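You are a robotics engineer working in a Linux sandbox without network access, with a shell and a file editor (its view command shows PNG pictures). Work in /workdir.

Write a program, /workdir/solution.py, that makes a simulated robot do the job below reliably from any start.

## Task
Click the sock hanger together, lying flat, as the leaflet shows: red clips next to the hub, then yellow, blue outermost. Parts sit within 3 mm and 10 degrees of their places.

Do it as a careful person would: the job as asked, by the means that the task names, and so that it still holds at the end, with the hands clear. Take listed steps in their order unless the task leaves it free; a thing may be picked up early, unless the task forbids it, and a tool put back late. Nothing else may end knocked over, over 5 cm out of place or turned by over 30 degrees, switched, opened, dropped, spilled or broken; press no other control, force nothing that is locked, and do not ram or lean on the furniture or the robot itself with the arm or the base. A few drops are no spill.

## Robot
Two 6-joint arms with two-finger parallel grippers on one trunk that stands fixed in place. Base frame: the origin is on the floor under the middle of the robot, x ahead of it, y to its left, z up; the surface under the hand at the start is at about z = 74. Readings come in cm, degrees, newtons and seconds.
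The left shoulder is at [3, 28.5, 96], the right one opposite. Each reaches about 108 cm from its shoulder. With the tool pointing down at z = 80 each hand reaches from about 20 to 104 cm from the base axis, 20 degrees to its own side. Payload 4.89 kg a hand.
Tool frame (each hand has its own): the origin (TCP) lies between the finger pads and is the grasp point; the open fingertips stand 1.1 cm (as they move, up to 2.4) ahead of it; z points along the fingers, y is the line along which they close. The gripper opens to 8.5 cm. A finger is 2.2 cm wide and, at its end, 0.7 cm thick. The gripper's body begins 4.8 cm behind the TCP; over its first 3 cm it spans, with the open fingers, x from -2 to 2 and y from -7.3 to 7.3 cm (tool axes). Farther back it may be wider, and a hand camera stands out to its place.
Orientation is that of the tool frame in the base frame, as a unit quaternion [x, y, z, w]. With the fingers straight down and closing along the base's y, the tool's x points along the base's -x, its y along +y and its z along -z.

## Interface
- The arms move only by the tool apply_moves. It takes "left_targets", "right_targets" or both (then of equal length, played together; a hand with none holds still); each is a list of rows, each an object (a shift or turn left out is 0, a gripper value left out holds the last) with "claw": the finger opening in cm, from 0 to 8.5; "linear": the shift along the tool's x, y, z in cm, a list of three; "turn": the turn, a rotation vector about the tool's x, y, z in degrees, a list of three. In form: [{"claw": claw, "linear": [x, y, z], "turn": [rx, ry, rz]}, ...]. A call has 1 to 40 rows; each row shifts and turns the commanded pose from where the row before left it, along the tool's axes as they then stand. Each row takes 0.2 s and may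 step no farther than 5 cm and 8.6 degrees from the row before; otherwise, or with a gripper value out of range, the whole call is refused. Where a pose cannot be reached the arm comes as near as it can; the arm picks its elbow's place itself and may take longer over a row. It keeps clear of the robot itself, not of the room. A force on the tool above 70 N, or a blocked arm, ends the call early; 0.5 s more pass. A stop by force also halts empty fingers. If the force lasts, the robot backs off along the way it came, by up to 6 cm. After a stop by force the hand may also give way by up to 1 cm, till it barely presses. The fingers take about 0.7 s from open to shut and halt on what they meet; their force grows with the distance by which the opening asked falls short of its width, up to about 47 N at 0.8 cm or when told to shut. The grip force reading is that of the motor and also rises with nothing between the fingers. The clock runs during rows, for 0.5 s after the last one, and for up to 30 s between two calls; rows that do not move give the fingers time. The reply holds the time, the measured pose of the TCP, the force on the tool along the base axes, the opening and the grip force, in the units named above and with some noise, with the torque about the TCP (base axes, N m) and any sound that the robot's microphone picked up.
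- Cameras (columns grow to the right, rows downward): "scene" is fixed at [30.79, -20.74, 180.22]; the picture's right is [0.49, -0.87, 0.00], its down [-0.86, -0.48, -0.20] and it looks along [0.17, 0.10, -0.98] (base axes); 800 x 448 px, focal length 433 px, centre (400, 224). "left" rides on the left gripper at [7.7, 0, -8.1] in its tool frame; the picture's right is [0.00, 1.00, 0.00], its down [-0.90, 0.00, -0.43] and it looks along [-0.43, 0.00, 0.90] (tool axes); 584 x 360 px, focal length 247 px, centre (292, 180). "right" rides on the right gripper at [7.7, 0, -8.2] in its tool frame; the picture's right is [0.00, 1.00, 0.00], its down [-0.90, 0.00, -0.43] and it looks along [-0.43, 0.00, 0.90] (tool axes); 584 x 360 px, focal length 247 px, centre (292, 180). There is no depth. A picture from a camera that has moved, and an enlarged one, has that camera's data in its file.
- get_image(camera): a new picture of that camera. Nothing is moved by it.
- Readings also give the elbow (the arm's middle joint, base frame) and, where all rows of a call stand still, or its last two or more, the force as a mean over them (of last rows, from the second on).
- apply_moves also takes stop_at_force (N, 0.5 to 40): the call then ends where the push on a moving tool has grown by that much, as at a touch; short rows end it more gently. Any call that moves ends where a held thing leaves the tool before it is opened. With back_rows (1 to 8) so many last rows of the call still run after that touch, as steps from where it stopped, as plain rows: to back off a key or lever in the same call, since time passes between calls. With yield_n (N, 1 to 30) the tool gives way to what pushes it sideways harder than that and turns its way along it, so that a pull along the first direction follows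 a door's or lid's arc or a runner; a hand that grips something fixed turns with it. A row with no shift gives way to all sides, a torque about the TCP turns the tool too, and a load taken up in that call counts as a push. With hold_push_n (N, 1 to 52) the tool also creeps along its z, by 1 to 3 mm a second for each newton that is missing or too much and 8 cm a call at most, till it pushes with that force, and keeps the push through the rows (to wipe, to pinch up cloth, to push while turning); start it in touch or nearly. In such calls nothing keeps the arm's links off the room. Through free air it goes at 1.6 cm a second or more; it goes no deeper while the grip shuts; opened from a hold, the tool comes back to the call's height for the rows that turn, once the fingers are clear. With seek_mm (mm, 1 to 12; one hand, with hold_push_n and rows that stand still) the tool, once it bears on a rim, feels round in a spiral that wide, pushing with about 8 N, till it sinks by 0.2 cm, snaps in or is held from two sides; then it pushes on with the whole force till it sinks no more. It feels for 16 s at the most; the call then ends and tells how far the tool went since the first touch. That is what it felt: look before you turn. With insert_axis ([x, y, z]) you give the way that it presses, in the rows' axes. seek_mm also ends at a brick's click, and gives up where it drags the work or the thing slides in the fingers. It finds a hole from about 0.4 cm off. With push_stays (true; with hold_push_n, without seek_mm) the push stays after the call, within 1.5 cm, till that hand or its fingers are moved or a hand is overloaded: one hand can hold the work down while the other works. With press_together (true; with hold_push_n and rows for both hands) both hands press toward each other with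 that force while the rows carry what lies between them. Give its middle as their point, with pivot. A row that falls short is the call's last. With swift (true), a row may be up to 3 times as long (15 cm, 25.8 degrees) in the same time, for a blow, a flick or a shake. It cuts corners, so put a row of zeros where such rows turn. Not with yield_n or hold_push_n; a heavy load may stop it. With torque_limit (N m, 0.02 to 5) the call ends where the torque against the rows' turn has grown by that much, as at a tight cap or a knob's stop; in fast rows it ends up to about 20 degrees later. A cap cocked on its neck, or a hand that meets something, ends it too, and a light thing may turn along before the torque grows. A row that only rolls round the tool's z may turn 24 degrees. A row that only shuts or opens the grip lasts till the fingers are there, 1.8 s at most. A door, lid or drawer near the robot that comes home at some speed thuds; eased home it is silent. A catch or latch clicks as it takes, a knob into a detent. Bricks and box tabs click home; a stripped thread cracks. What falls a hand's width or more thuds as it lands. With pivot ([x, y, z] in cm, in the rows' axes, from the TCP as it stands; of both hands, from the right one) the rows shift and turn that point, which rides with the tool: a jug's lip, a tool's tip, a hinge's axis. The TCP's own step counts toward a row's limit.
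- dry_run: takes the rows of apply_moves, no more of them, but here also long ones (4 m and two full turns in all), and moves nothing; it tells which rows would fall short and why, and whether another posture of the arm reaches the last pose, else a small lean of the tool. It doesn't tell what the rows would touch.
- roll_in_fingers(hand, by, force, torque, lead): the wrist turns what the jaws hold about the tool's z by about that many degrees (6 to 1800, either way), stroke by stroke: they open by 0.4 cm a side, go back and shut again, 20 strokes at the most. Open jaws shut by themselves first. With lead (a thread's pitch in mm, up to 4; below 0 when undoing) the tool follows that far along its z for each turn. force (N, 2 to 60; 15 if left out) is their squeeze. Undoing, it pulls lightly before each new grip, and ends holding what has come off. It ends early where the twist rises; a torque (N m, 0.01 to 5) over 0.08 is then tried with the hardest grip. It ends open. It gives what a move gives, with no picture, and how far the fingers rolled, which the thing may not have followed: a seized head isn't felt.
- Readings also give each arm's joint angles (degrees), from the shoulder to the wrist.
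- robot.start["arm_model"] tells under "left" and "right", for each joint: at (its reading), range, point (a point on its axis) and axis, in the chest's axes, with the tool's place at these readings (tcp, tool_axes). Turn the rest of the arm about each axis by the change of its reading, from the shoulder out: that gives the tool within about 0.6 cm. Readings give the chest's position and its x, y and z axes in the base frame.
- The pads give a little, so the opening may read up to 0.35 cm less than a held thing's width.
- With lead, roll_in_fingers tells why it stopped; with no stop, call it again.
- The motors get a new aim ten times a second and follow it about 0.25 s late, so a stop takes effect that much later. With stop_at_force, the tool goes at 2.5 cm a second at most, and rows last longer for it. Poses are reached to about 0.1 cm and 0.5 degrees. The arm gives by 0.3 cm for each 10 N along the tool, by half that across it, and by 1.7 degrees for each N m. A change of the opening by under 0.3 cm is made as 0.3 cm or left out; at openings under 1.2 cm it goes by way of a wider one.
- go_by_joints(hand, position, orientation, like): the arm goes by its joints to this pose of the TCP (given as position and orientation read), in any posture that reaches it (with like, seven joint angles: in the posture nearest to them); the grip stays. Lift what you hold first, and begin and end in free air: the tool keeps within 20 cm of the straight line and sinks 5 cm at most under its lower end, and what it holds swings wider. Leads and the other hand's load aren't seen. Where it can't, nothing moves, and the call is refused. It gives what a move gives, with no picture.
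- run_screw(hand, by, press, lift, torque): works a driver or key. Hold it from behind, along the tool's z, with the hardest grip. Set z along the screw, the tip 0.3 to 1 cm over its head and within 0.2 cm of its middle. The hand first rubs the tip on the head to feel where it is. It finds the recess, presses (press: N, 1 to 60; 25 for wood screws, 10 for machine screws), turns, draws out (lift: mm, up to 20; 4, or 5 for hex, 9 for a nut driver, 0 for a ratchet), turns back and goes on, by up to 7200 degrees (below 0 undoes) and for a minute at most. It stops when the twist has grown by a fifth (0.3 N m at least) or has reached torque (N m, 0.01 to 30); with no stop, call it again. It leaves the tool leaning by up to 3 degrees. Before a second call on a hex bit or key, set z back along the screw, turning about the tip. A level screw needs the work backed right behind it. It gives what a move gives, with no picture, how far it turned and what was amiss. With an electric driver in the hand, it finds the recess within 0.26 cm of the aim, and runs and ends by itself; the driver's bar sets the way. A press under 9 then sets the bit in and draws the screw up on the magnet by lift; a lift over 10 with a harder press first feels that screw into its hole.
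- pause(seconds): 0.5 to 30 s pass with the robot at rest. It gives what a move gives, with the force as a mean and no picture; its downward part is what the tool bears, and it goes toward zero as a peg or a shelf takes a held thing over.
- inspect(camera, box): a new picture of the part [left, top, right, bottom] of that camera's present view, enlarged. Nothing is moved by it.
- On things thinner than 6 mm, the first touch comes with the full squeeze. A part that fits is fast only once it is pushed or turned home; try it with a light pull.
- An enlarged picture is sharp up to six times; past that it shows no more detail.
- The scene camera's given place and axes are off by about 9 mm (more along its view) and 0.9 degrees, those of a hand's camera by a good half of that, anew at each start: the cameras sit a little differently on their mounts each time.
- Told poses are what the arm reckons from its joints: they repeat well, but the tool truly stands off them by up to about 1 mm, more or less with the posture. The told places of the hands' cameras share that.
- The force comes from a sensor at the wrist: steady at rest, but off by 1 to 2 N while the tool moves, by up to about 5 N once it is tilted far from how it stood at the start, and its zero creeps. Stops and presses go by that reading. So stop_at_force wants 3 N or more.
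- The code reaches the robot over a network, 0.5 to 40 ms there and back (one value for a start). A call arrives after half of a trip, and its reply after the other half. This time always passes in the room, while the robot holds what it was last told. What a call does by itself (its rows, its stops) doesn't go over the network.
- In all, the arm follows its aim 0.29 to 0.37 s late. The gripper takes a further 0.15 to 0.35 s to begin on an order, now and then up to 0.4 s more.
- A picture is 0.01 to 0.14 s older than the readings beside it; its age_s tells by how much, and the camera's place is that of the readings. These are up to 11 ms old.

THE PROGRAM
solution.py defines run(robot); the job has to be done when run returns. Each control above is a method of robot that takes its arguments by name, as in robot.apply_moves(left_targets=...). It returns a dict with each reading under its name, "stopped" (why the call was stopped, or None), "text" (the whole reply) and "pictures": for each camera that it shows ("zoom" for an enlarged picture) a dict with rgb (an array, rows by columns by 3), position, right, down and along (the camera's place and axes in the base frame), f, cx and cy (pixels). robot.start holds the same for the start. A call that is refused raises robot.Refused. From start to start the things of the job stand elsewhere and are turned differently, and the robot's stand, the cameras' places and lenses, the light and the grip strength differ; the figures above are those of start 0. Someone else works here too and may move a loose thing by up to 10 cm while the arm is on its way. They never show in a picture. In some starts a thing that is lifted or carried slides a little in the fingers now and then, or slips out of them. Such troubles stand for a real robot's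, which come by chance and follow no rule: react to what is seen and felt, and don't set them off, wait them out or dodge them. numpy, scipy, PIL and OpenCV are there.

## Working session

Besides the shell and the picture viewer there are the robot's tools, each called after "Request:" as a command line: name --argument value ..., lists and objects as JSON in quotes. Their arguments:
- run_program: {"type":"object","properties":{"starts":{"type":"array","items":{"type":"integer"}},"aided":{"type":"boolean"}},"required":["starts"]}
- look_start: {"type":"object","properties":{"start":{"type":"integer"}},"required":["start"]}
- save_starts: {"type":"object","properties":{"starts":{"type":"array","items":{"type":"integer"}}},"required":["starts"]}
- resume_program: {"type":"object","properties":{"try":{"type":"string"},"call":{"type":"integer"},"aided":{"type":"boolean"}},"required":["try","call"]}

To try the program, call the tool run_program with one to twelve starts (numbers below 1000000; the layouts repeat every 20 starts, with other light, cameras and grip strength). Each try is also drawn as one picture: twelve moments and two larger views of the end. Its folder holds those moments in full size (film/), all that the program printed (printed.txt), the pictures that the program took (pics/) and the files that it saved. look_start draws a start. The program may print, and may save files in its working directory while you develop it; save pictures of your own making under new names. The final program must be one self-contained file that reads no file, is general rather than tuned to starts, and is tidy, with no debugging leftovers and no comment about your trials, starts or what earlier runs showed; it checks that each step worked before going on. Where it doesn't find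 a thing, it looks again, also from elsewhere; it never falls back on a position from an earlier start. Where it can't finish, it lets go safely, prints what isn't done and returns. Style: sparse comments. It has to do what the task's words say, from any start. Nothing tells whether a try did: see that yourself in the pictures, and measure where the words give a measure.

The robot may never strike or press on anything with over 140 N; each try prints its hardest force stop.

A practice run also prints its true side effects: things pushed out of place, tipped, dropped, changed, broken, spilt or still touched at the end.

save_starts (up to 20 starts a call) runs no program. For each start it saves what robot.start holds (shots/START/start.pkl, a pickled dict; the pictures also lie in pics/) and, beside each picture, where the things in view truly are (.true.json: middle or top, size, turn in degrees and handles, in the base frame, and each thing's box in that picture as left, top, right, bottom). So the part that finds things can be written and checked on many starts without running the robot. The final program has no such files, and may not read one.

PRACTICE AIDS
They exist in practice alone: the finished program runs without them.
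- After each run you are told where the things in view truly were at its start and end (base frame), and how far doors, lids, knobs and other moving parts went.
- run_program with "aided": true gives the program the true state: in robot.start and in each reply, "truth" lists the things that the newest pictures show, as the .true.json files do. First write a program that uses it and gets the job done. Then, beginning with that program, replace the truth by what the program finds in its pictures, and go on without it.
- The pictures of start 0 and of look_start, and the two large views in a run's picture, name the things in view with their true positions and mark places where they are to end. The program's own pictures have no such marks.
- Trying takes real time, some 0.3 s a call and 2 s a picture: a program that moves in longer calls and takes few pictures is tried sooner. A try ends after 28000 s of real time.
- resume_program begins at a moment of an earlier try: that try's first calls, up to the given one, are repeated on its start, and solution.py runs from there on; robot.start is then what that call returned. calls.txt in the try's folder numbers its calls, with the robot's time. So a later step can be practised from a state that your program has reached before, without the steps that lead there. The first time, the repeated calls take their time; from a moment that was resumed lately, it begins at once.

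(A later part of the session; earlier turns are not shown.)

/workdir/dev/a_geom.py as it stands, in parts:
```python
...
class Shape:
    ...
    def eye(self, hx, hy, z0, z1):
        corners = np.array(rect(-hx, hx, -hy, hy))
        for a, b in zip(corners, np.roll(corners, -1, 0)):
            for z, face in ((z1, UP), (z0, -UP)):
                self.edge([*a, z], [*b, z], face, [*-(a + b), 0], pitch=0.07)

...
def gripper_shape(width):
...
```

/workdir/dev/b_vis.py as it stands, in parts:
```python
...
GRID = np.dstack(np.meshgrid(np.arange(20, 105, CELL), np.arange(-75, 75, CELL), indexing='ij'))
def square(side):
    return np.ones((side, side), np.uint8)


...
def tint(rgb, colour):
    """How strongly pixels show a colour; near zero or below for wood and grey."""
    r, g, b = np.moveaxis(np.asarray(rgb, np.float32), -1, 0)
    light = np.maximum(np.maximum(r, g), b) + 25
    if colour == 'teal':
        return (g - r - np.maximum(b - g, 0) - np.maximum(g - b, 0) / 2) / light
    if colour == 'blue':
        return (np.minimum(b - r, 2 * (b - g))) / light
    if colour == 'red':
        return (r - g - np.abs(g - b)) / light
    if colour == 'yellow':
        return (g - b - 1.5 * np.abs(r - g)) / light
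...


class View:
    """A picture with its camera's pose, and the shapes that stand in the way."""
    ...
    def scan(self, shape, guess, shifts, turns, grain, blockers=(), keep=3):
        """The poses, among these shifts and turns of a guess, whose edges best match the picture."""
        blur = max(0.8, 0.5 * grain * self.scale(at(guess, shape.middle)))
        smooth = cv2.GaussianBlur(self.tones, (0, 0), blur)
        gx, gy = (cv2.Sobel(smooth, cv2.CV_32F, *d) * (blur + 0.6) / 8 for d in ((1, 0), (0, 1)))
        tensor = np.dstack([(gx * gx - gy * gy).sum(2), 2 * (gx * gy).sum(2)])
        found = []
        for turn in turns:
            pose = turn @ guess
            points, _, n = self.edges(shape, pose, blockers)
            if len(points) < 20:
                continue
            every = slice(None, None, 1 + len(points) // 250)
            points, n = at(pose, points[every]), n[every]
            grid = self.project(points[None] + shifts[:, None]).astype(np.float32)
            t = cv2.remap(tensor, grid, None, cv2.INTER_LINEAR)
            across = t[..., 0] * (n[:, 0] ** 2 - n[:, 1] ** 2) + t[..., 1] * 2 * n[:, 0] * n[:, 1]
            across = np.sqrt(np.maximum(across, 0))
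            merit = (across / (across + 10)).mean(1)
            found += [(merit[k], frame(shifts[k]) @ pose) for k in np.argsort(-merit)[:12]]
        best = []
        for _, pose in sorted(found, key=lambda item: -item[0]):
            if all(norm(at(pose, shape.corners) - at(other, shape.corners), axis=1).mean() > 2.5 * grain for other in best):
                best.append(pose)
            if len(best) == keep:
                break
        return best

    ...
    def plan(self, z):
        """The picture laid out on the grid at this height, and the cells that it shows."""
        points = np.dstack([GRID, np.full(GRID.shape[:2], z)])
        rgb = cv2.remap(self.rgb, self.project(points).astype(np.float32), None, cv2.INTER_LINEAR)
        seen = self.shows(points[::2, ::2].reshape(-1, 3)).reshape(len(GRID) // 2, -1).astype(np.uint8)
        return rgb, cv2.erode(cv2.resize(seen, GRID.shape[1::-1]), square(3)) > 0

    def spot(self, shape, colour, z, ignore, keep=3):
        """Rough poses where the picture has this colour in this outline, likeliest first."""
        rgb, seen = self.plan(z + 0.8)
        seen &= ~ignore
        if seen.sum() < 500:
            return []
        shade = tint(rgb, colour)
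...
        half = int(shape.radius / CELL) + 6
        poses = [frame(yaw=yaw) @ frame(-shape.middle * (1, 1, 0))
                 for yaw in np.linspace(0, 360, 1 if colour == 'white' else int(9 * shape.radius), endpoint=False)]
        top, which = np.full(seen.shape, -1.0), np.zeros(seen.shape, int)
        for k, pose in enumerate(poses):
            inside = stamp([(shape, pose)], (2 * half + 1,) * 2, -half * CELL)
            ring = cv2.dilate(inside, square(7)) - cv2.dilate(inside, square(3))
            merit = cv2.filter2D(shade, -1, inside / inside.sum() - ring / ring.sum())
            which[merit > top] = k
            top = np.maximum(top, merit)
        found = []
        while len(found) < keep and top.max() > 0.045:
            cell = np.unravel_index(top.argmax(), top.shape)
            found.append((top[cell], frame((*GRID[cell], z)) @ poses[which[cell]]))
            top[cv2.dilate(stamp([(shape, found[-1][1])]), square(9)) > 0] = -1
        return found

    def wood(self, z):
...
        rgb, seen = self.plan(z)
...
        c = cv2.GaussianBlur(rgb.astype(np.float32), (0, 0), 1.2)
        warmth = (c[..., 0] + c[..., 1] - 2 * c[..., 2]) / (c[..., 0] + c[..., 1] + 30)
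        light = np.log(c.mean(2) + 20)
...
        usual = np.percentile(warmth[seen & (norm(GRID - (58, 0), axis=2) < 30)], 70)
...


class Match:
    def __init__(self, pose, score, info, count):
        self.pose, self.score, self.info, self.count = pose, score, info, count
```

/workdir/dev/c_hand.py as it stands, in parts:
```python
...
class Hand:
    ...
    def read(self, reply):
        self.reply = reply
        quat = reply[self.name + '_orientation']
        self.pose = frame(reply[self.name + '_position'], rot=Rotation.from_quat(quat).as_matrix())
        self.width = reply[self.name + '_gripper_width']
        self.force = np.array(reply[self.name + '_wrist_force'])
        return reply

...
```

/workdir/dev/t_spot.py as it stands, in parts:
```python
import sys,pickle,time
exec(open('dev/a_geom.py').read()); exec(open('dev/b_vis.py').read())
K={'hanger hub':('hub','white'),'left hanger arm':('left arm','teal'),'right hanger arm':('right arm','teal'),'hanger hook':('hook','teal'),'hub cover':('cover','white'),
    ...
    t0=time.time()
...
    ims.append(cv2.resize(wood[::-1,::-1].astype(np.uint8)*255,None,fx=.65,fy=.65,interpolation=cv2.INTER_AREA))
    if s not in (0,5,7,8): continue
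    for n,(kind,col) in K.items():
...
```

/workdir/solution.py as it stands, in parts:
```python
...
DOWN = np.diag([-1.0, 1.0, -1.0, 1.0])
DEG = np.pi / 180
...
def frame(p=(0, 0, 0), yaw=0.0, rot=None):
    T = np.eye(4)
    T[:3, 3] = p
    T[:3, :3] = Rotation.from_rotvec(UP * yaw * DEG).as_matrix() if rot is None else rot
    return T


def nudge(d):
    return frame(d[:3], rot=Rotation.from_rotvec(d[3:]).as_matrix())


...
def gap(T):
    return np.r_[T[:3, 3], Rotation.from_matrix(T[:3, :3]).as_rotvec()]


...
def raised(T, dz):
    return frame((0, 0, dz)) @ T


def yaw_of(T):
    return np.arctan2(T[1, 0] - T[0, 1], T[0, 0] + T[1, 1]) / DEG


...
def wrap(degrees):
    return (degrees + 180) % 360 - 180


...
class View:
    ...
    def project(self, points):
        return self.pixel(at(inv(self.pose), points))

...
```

View /tmp/s.png

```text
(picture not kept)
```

```bash
cd /workdir && python3 - <<'E'
v=open('dev/b_vis.py').read()
v=v.replace("    return np.log(np.minimum(r, b) + 20) / 2\n","    dark = np.minimum(r, b) + 25\n    return np.log(dark / 280) / 2 + 0.6 * dark / light\n")
v=v.replace('''        shade = tint(rgb, colour)
        shade[~seen] = np.median(shade[seen])
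''','''        shade = tint(rgb, colour)
        usual = np.median(shade[seen])
        shade = np.clip(shade - (usual if colour == 'white' else max(usual, 0.03)), 0, 0.6 if colour == 'white' else 0.3) * seen
''')
a=v.index("    def wood(self"); b=v.index("class Match")
v=v[:a]+'''    def wood(self, z):
        """Per cell, how like the table top's warm colour it is (nan where unseen), and whether an edge runs there."""
        rgb, seen = self.plan(z)
        seen = cv2.erode(seen.astype(np.uint8), square(13)) > 0
        c = cv2.GaussianBlur(rgb.astype(np.float32), (0, 0), 1.2)
        warmth = (c[..., 0] + c[..., 1] - 2 * c[..., 2]) / (c[..., 0] + c[..., 1] + 30)
        light = np.log(c.mean(2) + 20)
        slope = np.hypot(cv2.Sobel(light, cv2.CV_32F, 1, 0), cv2.Sobel(light, cv2.CV_32F, 0, 1)) / 8
        usual = np.percentile(warmth[seen & (norm(GRID - (58, 0), axis=2) < 30)], 70)
        return np.where(seen, warmth / usual, np.nan), seen & (slope > 0.075)


'''+v[b:]
open('dev/b_vis.py','w').write(v)
t=open('dev/t_spot.py').read()
t=t.replace("wood=np.any([v.wood(74) for v in V],0)","w,e=zip(*[v.wood(74) for v in V]); wood=(np.nansum(w,0)>0.66*np.isfinite(w).sum(0))&~np.any(e,0)")
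open('dev/t_spot.py','w').write(t)
E
python3 dev/t_spot.py
```

```text
 0 hanger hub       0.16:ok0.7/111 0.10:(62,63) 0.09:(97,10) | 0.18:ok0.2/111 0.15:hub cov 0.09:(34,4) |
 0 left hanger arm  0.20:right h 0.14:ok0.7/-179 0.09:hanger  | 0.26:right h 0.23:ok0.9/-179 0.11:hanger  |
 0 right hanger arm 0.20:ok1.6/-179 0.14:left ha 0.09:hanger  | 0.26:ok0.8/-179 0.23:left ha 0.11:hanger  |
 0 hanger hook      0.24:ok0.8/-1 0.13:ok2.7/-58 0.13:right h | 0.27:ok0.8/-1 0.15:right h 0.15:hanger  |
 0 hub cover        0.13:ok1.0/83 0.12:hanger  0.10:(97,10) | 0.23:ok1.0/83 0.14:hanger  0.08:(37,58) |
 0 red sock clip    0.26:ok0.1/-5 0.26:ok0.3/-5 0.09:(69,-32) | 0.27:ok0.3/-5 0.09:(69,-32) 0.07:(58,-32) |
 0 yellow sock clip 0.11:ok0.5/4 0.07:ok1.2/-15 0.06:ok2.2/-45 | 0.23:ok0.2/-5 0.20:ok0.3/-5 0.07:(56,-33) |
 0 blue sock clip   0.23:ok0.1/-5 0.13:blue so 0.07:(70,-37) | 0.23:ok0.2/-5 0.21:ok0.2/-5 0.07:(69,-37) |
7.288409233093262
 5 hanger hub       0.23:ok0.7/104 0.16:hub cov 0.15:(64,64) | 0.19:hub cov 0.14:(40,63) 0.14:(42,32) |
 5 left hanger arm  0.18:right h 0.16:ok0.5/1 0.10:hanger  | 0.26:right h 0.24:ok0.7/1 0.12:hanger  |
 5 right hanger arm 0.18:ok0.3/1 0.15:left ha 0.10:hanger  | 0.27:ok0.6/1 0.24:left ha 0.12:hanger  |
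 5 hanger hook      0.25:ok0.4/2 0.13:hanger  0.11:left ha | 0.27:ok0.7/2 0.15:hanger  0.14:right h |
 5 hub cover        0.27:ok0.3/87 0.16:hanger  0.13:(65,65) | 0.27:ok0.6/87 0.19:(40,32) 0.14:(39,64) |
 5 red sock clip    0.29:ok0.1/0 0.28:ok0.2/0 0.09:(72,-39) | 0.28:ok0.3/0 0.27:ok0.2/0 0.09:(72,-39) |
 5 yellow sock clip 0.20:ok1.3/-180 0.13:ok0.1/0 0.07:(50,-29) | 0.25:ok0.1/0 0.23:ok0.2/0 0.07:(49,-39) |
 5 blue sock clip   0.29:ok0.0/0 0.24:ok0.0/0 0.08:(72,-34) | 0.28:ok0.0/0 0.27:ok0.3/0 0.09:(72,-34) |
6.480103969573975
 7 hanger hub       0.06:(89,-10) 0.06:(95,28) 0.06:(76,-25) | 0.24:ok0.6/110 0.16:hub cov 0.13:(44,67) |
 7 left hanger arm  0.14:(85,-6) 0.09:(83,-16) 0.08:(53,34) | 0.17:right h 0.15:ok0.7/-179 0.11:hanger  |
 7 right hanger arm 0.14:(85,-6) 0.09:(83,-16) 0.09:(53,34) | 0.17:ok0.6/-1 0.14:left ha 0.11:hanger  |
 7 hanger hook      0.15:hanger  0.12:(84,-12) 0.11:(86,-5) | 0.27:ok0.8/1 0.15:hanger  0.11:right h |
 7 hub cover        0.07:(67,15) 0.07:(83,-31) 0.06:(95,34) | 0.26:ok0.7/93 0.16:(45,68) 0.15:hanger  |
 7 red sock clip    0.28:ok0.6/1 0.28:ok0.4/1 0.09:(51,-32) | 0.28:ok0.6/1 0.27:ok0.8/1 0.09:(60,-21) |
 7 yellow sock clip | 0.27:ok0.9/1 0.26:ok0.6/1 0.08:(49,-34) |
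 7 blue sock clip   0.25:ok0.6/1 0.08:(50,-27) 0.08:(61,-26) | 0.26:ok0.7/1 0.24:ok0.6/1 0.08:(38,-29) |
5.98069429397583
 8 hanger hub       0.19:ok0.9/95 0.09:(95,-27) 0.08:(61,64) | 0.23:ok1.3/95 0.19:hub cov 0.15:(36,62) |
 8 left hanger arm  0.22:(60,27) 0.19:ok1.3/-177 0.12:hanger  | 0.27:right h 0.26:ok1.0/0 0.13:hanger  |
 8 right hanger arm 0.22:ok1.5/0 0.19:left ha 0.11:hanger  | 0.28:ok0.9/0 0.25:left ha 0.13:hanger  |
 8 hanger hook      0.27:ok0.6/-3 0.15:right h 0.13:left ha | 0.26:ok0.6/-3 0.14:right h 0.14:(59,33) |
 8 hub cover        0.15:hanger  0.10:(95,-25) 0.10:(90,6) | 0.30:ok0.8/85 0.18:hanger  0.13:(36,63) |
 8 red sock clip    0.28:ok0.8/2 0.28:ok0.7/2 0.08:(68,-33) | 0.26:ok1.0/2 0.16:(59,-43) 0.08:ok1.1/-178 |
 8 yellow sock clip 0.08:ok0.8/-8 0.07:(54,-31) 0.07:yellow  | 0.25:ok0.8/2 0.23:ok0.7/2 0.07:(55,-33) |
 8 blue sock clip   0.22:ok0.6/2 0.11:ok2.3/92 0.08:(55,-37) | 0.22:ok0.7/2 0.21:ok1.0/-178 0.07:(45,-38) |
5.7580718994140625
```

View /tmp/s.png

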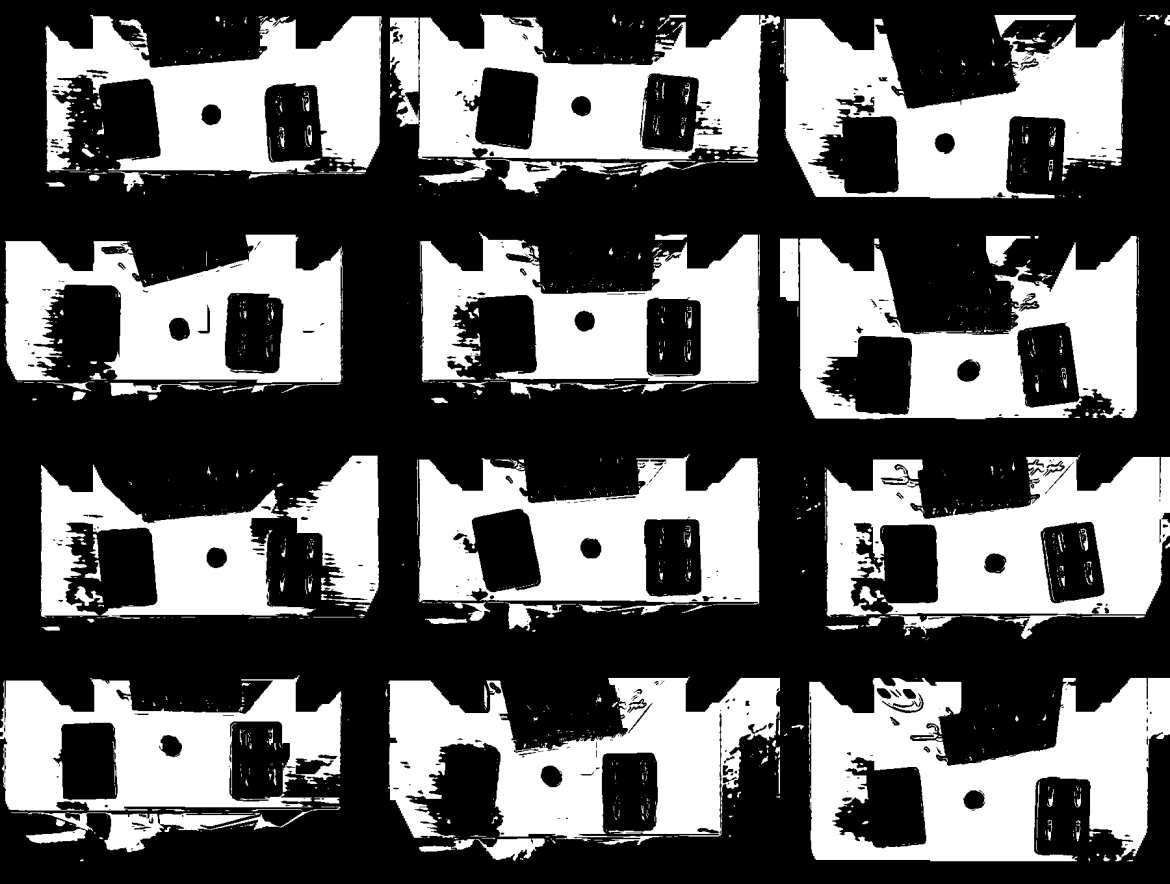

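```bash
cd /workdir && python3 - <<'E'
import pickle
exec(open('dev/a_geom.py').read()); exec(open('dev/b_vis.py').read())
rows=[]
for s in (8,4):
    out,truth=pickle.load(open(f'runs/008_start{s}/survey.pkl','rb'))
    row=[]
    for name,pic,tool in out:
        v=View(pic,np.eye(4),[(gripper_shape(8.5),tool)])
        rgb,seen=v.plan(74); w,e=v.wood(74)
        im=rgb.copy(); im[np.isnan(w)]//=2; im[e]=(255,0,0); im[(w<0.66)&~e,2]=255
        row.append(im[::-1,::-1])
    rows+=[np.hstack(row[:2]),np.hstack(row[2:])]
cv2.imwrite('/tmp/s.png',np.vstack(rows)[...,::-1])
E
```

```text
(no output)
```

View /tmp/s.png

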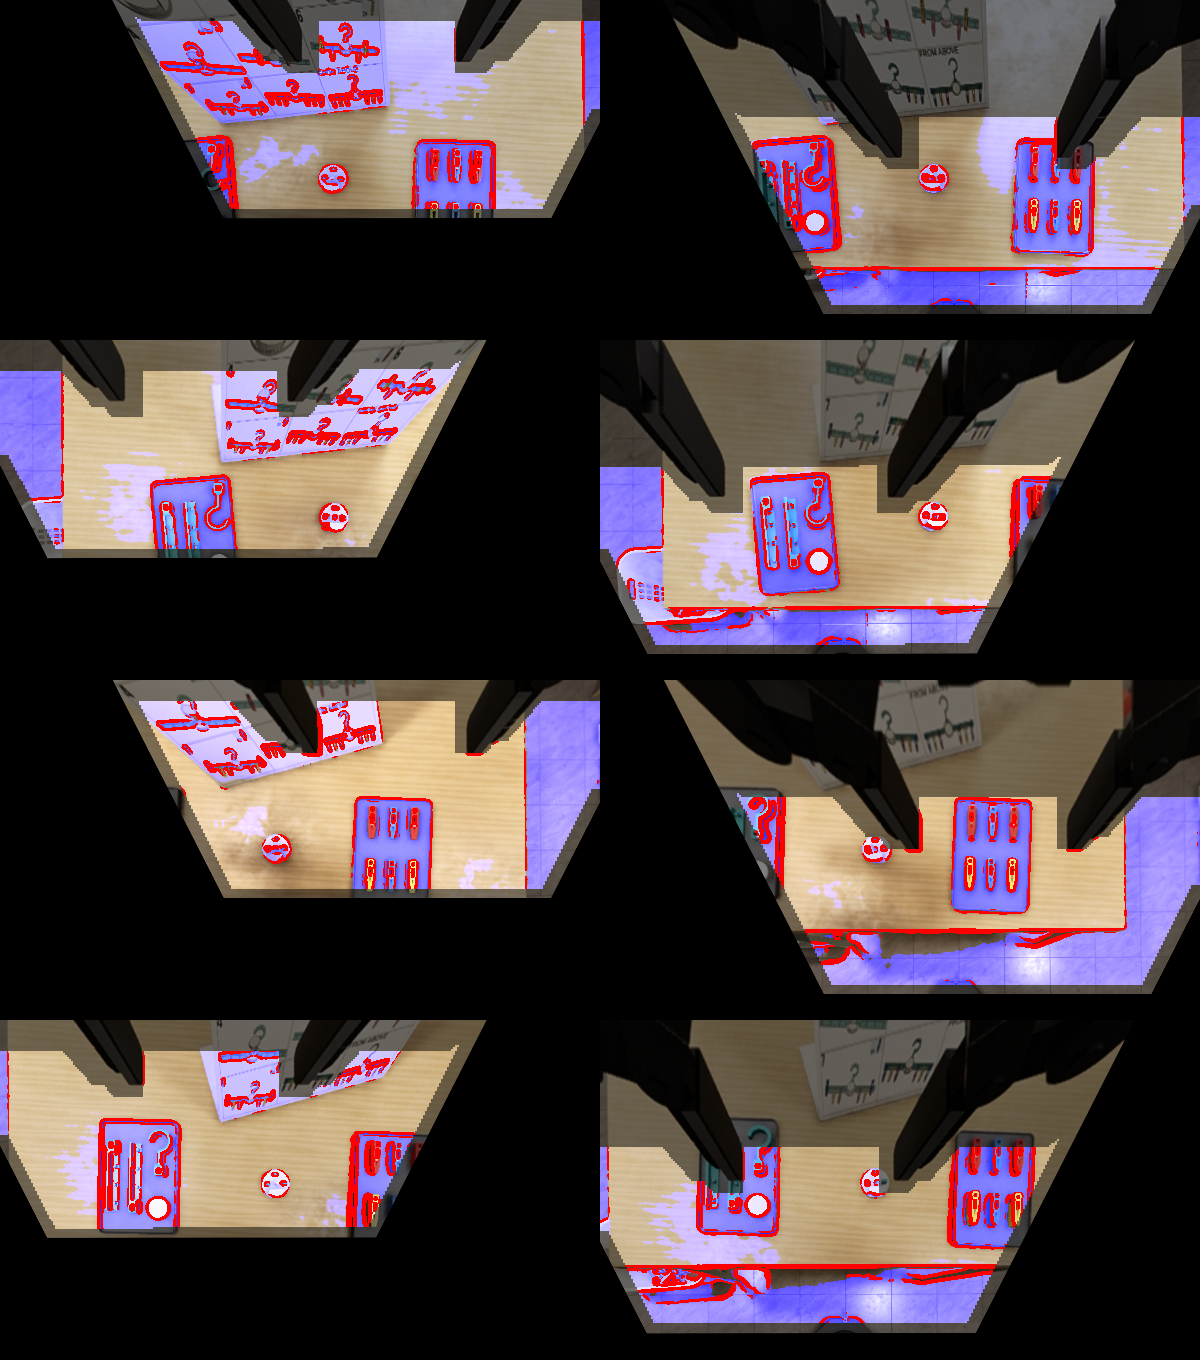

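```bash
cd /workdir && python3 - <<'E'
v=open('dev/b_vis.py').read()
a=v.index("    def wood(self"); b=v.index("class Match")
v=v[:a]+'''    def wood(self, z):
        """The cells that show the table top's warm colour, and those where an edge runs."""
        rgb, seen = self.plan(z)
        c = cv2.GaussianBlur(rgb.astype(np.float32), (0, 0), 1.2)
        fingers = (c.max(2) < 55) & (cv2.erode(seen.astype(np.uint8), square(33)) == 0)
        seen = cv2.erode((seen & ~fingers).astype(np.uint8), square(13)) > 0
        warmth = (c[..., 0] + c[..., 1] - 2 * c[..., 2]) / (c[..., 0] + c[..., 1] + 30)
        light = np.log(c.mean(2) + 20)
        slope = np.hypot(cv2.Sobel(light, cv2.CV_32F, 1, 0), cv2.Sobel(light, cv2.CV_32F, 0, 1)) / 8
        usual = np.percentile(warmth[seen & (norm(GRID - (58, 0), axis=2) < 30)], 70)
        return seen & (warmth > 0.7 * usual), seen & (slope > 0.07)


'''+v[b:]
open('dev/b_vis.py','w').write(v)
t=open('dev/t_spot.py').read()
t=t.replace("wood=(np.nansum(w,0)>0.66*np.isfinite(w).sum(0))&~np.any(e,0)","wood=cv2.morphologyEx((np.any(w,0)&~np.any(e,0)).astype(np.uint8),cv2.MORPH_OPEN,square(11)); n,lab,st,_=cv2.connectedComponentsWithStats(wood); wood=lab==1+st[1:,4].argmax()").replace("if s not in (0,5,7,8): continue","continue")
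open('dev/t_spot.py','w').write(t)
E
python3 dev/t_spot.py; python3 - <<'E'
import pickle
st=pickle.load(open('/workdir/shots/3/start.pkl','rb'))
print(st.keys()); print(st['arm_model']['left'])
E
```

```text
dict_keys(['stopped', 'text', 'time', 'left_position', 'left_orientation', 'left_wrist_force', 'left_moment', 'left_gripper_width', 'left_finger_force', 'left_joint angles', 'left_elbow', 'right_position', 'right_orientation', 'right_wrist_force', 'right_moment', 'right_gripper_width', 'right_finger_force', 'right_joint angles', 'right_elbow', 'chest position', 'chest axes', 'pictures', 'arm_model'])
{'at': [6.97, 5.36, 0.0, 96.04, 101.38, 90.05, 7.04], 'range': [[-170.0, 170.0], [-95.0, 112.0], [0.0, 0.0], [2.0, 164.0], [-66.0, 273.0], [-170.0, 170.0], [-175.0, 175.0]], 'point': [[6.0, 42.0, 0.0], [4.32, 28.3, 0.0], [4.32, 28.3, 0.0], [9.85, 40.82, 42.31], [48.0, 36.16, 34.57], [46.46, 23.55, 34.57], [56.38, 22.35, 24.56]], 'axis': [[0.0, 0.0, -1.0], [0.1214, 0.9926, 0.0], [0.0, 0.0, 0.0], [0.1214, 0.9926, 0.0], [-0.1214, -0.9926, 0.0], [0.9926, -0.1214, -0.0003], [0.0002, -0.0009, 1.0]], 'slides': [False, False, False, False, False, False, False], 'tcp': [56.38, 22.36, 10.36], 'tool_axes': [[-1.0, -0.0012, 0.0002], [-0.0012, 1.0, 0.0009], [-0.0002, 0.0009, -1.0]]}
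```

View /tmp/s.png

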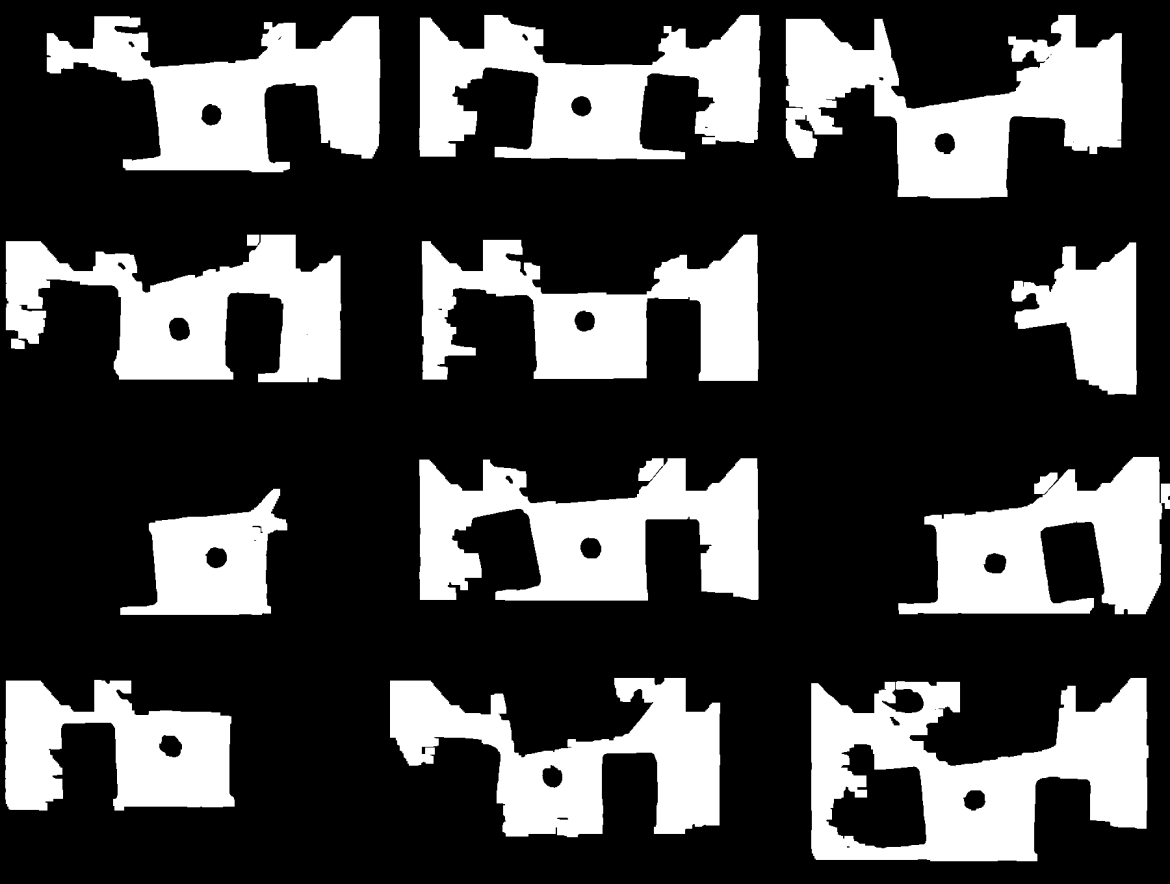

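```bash
cd /workdir && cat > dev/c_hand.py <<'E'
# ---------------------------------------------------------------- moving

def tool_at(p, yaw=0.0):
    return frame(p, yaw) @ DOWN


def upright(tool):
    return tool_at(tool[:3, 3], yaw_of(tool @ DOWN))


class Hand:
    def __init__(self, robot, name, table):
        self.robot, self.name, self.table = robot, name, table
        self.fix, self.snaps, self.holding = np.eye(4), 0, None
        self.read(robot.start)
        self.aim = self.pose
        self.first = View(robot.start['pictures'][name], self.fix)
        self.mount = inv(self.pose) @ self.first.told

        model = robot.start['arm_model'][name]
        points, axes = np.array([*model['point'], model['tcp']]), np.array(model['axis'])
        in_plane = points - np.outer(points @ axes[1], axes[1])
        self.base = points[0] + robot.start['chest position']
        self.side = np.sign(self.base[1])
        self.offset = (points[-1] - points[0]) @ axes[1]
        self.span = norm(in_plane[3] - in_plane[1]) + norm(in_plane[4] - in_plane[3])
        self.wrist = norm((in_plane[-1] - in_plane[4])[:2]), (in_plane[4] - in_plane[-1])[2]
        self.roll_limit = min(np.abs(model['range'][-1])) - 8

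    def read(self, reply):
        self.reply = reply
        quat = reply[self.name + '_orientation']
        self.pose = frame(reply[self.name + '_position'], rot=Rotation.from_quat(quat).as_matrix())
        self.width = reply[self.name + '_gripper_width']
        self.force = np.array(reply[self.name + '_wrist_force'])
        self.snaps += any(line.startswith('heard') and ('snap' in line or 'click' in line)
                          for line in reply['text'].splitlines())
        return reply

    def heading(self, p):
        d = p[:2] - self.base[:2]
        return (np.arctan2(d[1], d[0]) - np.arcsin(np.clip(self.offset / norm(d), -1, 1))) / DEG

    def roll(self, pose):
        """The last joint's turn from the middle of its range, with the tool pointing down."""
        return wrap(yaw_of(pose @ DOWN) - self.heading(pose[:3, 3]))

    def spare_reach(self, p):
        d = np.asarray(p) - self.base
        out = np.sqrt(np.maximum(d[..., 0] ** 2 + d[..., 1] ** 2 - self.offset ** 2, 0)) - self.wrist[0]
        return 0.98 * self.span - np.hypot(out, d[..., 2] + self.wrist[1])

    def reaches(self, pose):
        return self.spare_reach(pose[:3, 3]) > 0 and abs(self.roll(pose)) < self.roll_limit

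    def between(self, a, b, shares):
        """Poses on the way from a to b, turning the way round that the last joint allows."""
        turn = self.roll(b) - self.roll(a) + self.heading(b[:3, 3]) - self.heading(a[:3, 3])
        lean_a, lean_b = gap(inv(upright(a)) @ a), gap(inv(upright(b)) @ b)
        return [tool_at(a[:3, 3] + t * (b[:3, 3] - a[:3, 3]), yaw_of(a @ DOWN) + t * turn)
                @ nudge(lean_a + t * (lean_b - lean_a)) for t in shares]

    def path(self, goals):
        poses = [self.aim]
        for goal in goals:
            marks = self.between(poses[-1], goal, np.linspace(0, 1, 5))
            moves = np.array([gap(inv(a) @ b) for a, b in zip(marks, marks[1:])])
            rows = max(norm(moves[:, :3], axis=1).sum() / 3.5, norm(moves[:, 3:], axis=1).sum() / (6.5 * DEG))
            t = np.linspace(0, 1, int(np.ceil(rows - 0.02)) + 2)[1:]
            poses += self.between(poses[-1], goal, t - 0.25 * np.sin(2 * np.pi * t) / (2 * np.pi))
        return poses[1:]

    def play(self, poses, claw=None, **options):
        for first in range(0, len(poses), 40):
            rows, aim = [], self.aim
            for pose in poses[first:first + 40]:
                d = gap(inv(aim) @ pose)
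                rows.append({'linear': d[:3].tolist(), 'turn': (d[3:] / DEG).tolist()})
                if claw is not None:
                    rows[-1]['claw'] = float(claw)
                aim = pose
            reply = self.read(self.robot.apply_moves(**{self.name + '_targets': rows}, **options))
            self.aim = self.pose if reply['stopped'] else aim
            if reply['stopped']:
                break
        return reply

    def move(self, *goals, claw=None):
        """Moves through free air and comes to rest; says whether it got there."""
        reply = self.play(self.path(goals) + [goals[-1]] * 2, claw)
        miss = gap(inv(self.aim) @ self.pose)
        there = norm(miss[:3]) < 0.5 and norm(miss[3:]) < 2 * DEG
        self.aim = self.aim @ nudge(miss * (0.3 if there else 1))
        return there and not reply['stopped']

    def travel(self, goal, claw=None):
        """Goes up first and comes down last."""
        z = max(self.aim[2, 3], goal[2, 3], self.table + 7.5)
        legs = [raised(T, z - T[2, 3]) for T in (self.aim, goal) if z > T[2, 3] + 0.3]
        return self.move(*legs, goal, claw=claw)

    def feel(self, goal, newtons):
        """Moves slowly until it is there or meets this force; says whether something stopped it."""
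        n = int(np.ceil(norm(goal[:3, 3] - self.aim[:3, 3]) / 0.25 + 0.01))
        poses = self.between(self.aim, goal, np.linspace(0, 1, n + 1)[1:])
        return bool(self.play(poses, stop_at_force=newtons)['stopped'])

    def grip(self, width):
        self.play([self.aim] * 3, width)

    def park(self):
        home = tool_at((45, 50 * self.side, self.table + 32))
        if norm(home[:3, 3] - self.aim[:3, 3]) > 2:
            self.travel(home)

    def preview(self, tool):
        """The view that the camera would have from this pose of the tool."""
        view = copy.copy(self.first)
        view.pose, view.blockers = tool @ self.mount @ self.fix, [(gripper_shape(self.width), tool)]
        return view

    def look(self, points=None):
        """A picture from this hand's camera, enlarged to the given points."""
        if points is None:
            picture = self.read(self.robot.get_image(camera=self.name))['pictures'][self.name]
        else:
            size = np.array(self.first.rgb.shape[1::-1])
            u = np.clip(self.preview(self.pose).project(points), 0, size)
            half = size / 2 * np.clip(((np.ptp(u, axis=0) + 16) / size).max(), 1 / 6, 1)
            middle = np.clip((u.min(0) + u.max(0)) / 2, half, size - half)
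            box = [round(v) for v in (*(middle - half), *(middle + half))]
            picture = self.read(self.robot.inspect(camera=self.name, box=box))['pictures']['zoom']
        view = View(picture, self.fix)
        view.tool = view.told @ inv(self.mount)
        view.blockers.append((gripper_shape(self.width), view.tool))
        return view


E
grep -n "inspect\|get_image" runs/007_start3/calls.txt | head -5; cat > dev/e7.py <<'E'
def run(robot):
    r=robot.get_image(camera='left'); print(list(r.keys())); print(r['text'])
    r=robot.inspect(camera='left',box=[0,0,200,120]); print(list(r.keys())); print(r['text'])
E
cp dev/e7.py solution.py
```

```text
3:3 6.2 s inspect
5:5 9.7 s inspect
7:7 15.4 s inspect
9:9 18.9 s inspect
11:11 20.8 s inspect
```

Request:
run_program --starts '[3]'

```text
start 3: the program ran to its end; ended at 0 s after 2 calls; force stops 0; side effects: none; picture: runs/009_start3/film.png
truly, at the start (base frame, cm): hanger hub middle [56.1, 5.8, 75.0], turned -95.0 degrees; left hanger arm middle [51.7, 46.0, 75.2], turned 0.0 degrees; right hanger arm middle [51.3, 40.6, 75.2], turned 0.0 degrees; hanger hook middle [57.4, 34.7, 75.2], turned -90.0 degrees; hub cover middle [44.0, 34.8, 75.0], turned -90.0 degrees; red sock clip middle [59.2, -17.3, 75.1], turned -91.0 degrees; yellow sock clip middle [46.1, -27.4, 75.1], turned -91.0 degrees; blue sock clip middle [46.1, -22.2, 75.1], turned -91.0 degrees; red sock clip middle [59.0, -27.7, 75.1], turned -91.0 degrees; yellow sock clip middle [46.2, -17.0, 75.1], turned -91.0 degrees; blue sock clip middle [59.1, -22.5, 75.1], turned -91.0 degrees; grey clip tray middle [51.4, -22.3, 74.5], turned -91.0 degrees; grey arm tray middle [51.5, 40.0, 74.5], turned -90.0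 degrees; sock hanger leaflet middle [82.7, 3.5, 87.3], turned -91.0 degrees
truly, at the end (base frame, cm): hanger hub middle [56.1, 5.8, 75.0], turned -95.0 degrees; left hanger arm middle [51.7, 46.0, 75.2], turned 0.0 degrees; right hanger arm middle [51.3, 40.6, 75.2], turned 0.0 degrees; hanger hook middle [57.4, 34.7, 75.2], turned -90.0 degrees; hub cover middle [44.0, 34.8, 75.0], turned -90.0 degrees; red sock clip middle [59.2, -17.3, 75.1], turned -91.0 degrees; yellow sock clip middle [46.1, -27.4, 75.1], turned -91.0 degrees; blue sock clip middle [46.1, -22.2, 75.1], turned -91.0 degrees; red sock clip middle [59.0, -27.7, 75.1], turned -91.0 degrees; yellow sock clip middle [46.2, -17.0, 75.1], turned -91.0 degrees; blue sock clip middle [59.1, -22.5, 75.1], turned -91.0 degrees; grey clip tray middle [51.4, -22.3, 74.5], turned -91.0 degrees; grey arm tray middle [51.5, 40.0, 74.5], turned -90.0 degrees; sock hanger leaflet middle [82.7, 3.5, 87.3], turned -91.0 degrees
['stopped', 'text', 'taken', 'pictures']
taken
['stopped', 'text', '2.92 times; it has an f, cx and cy of its own', 'pictures']
2.92 times; it has an f, cx and cy of its own
```

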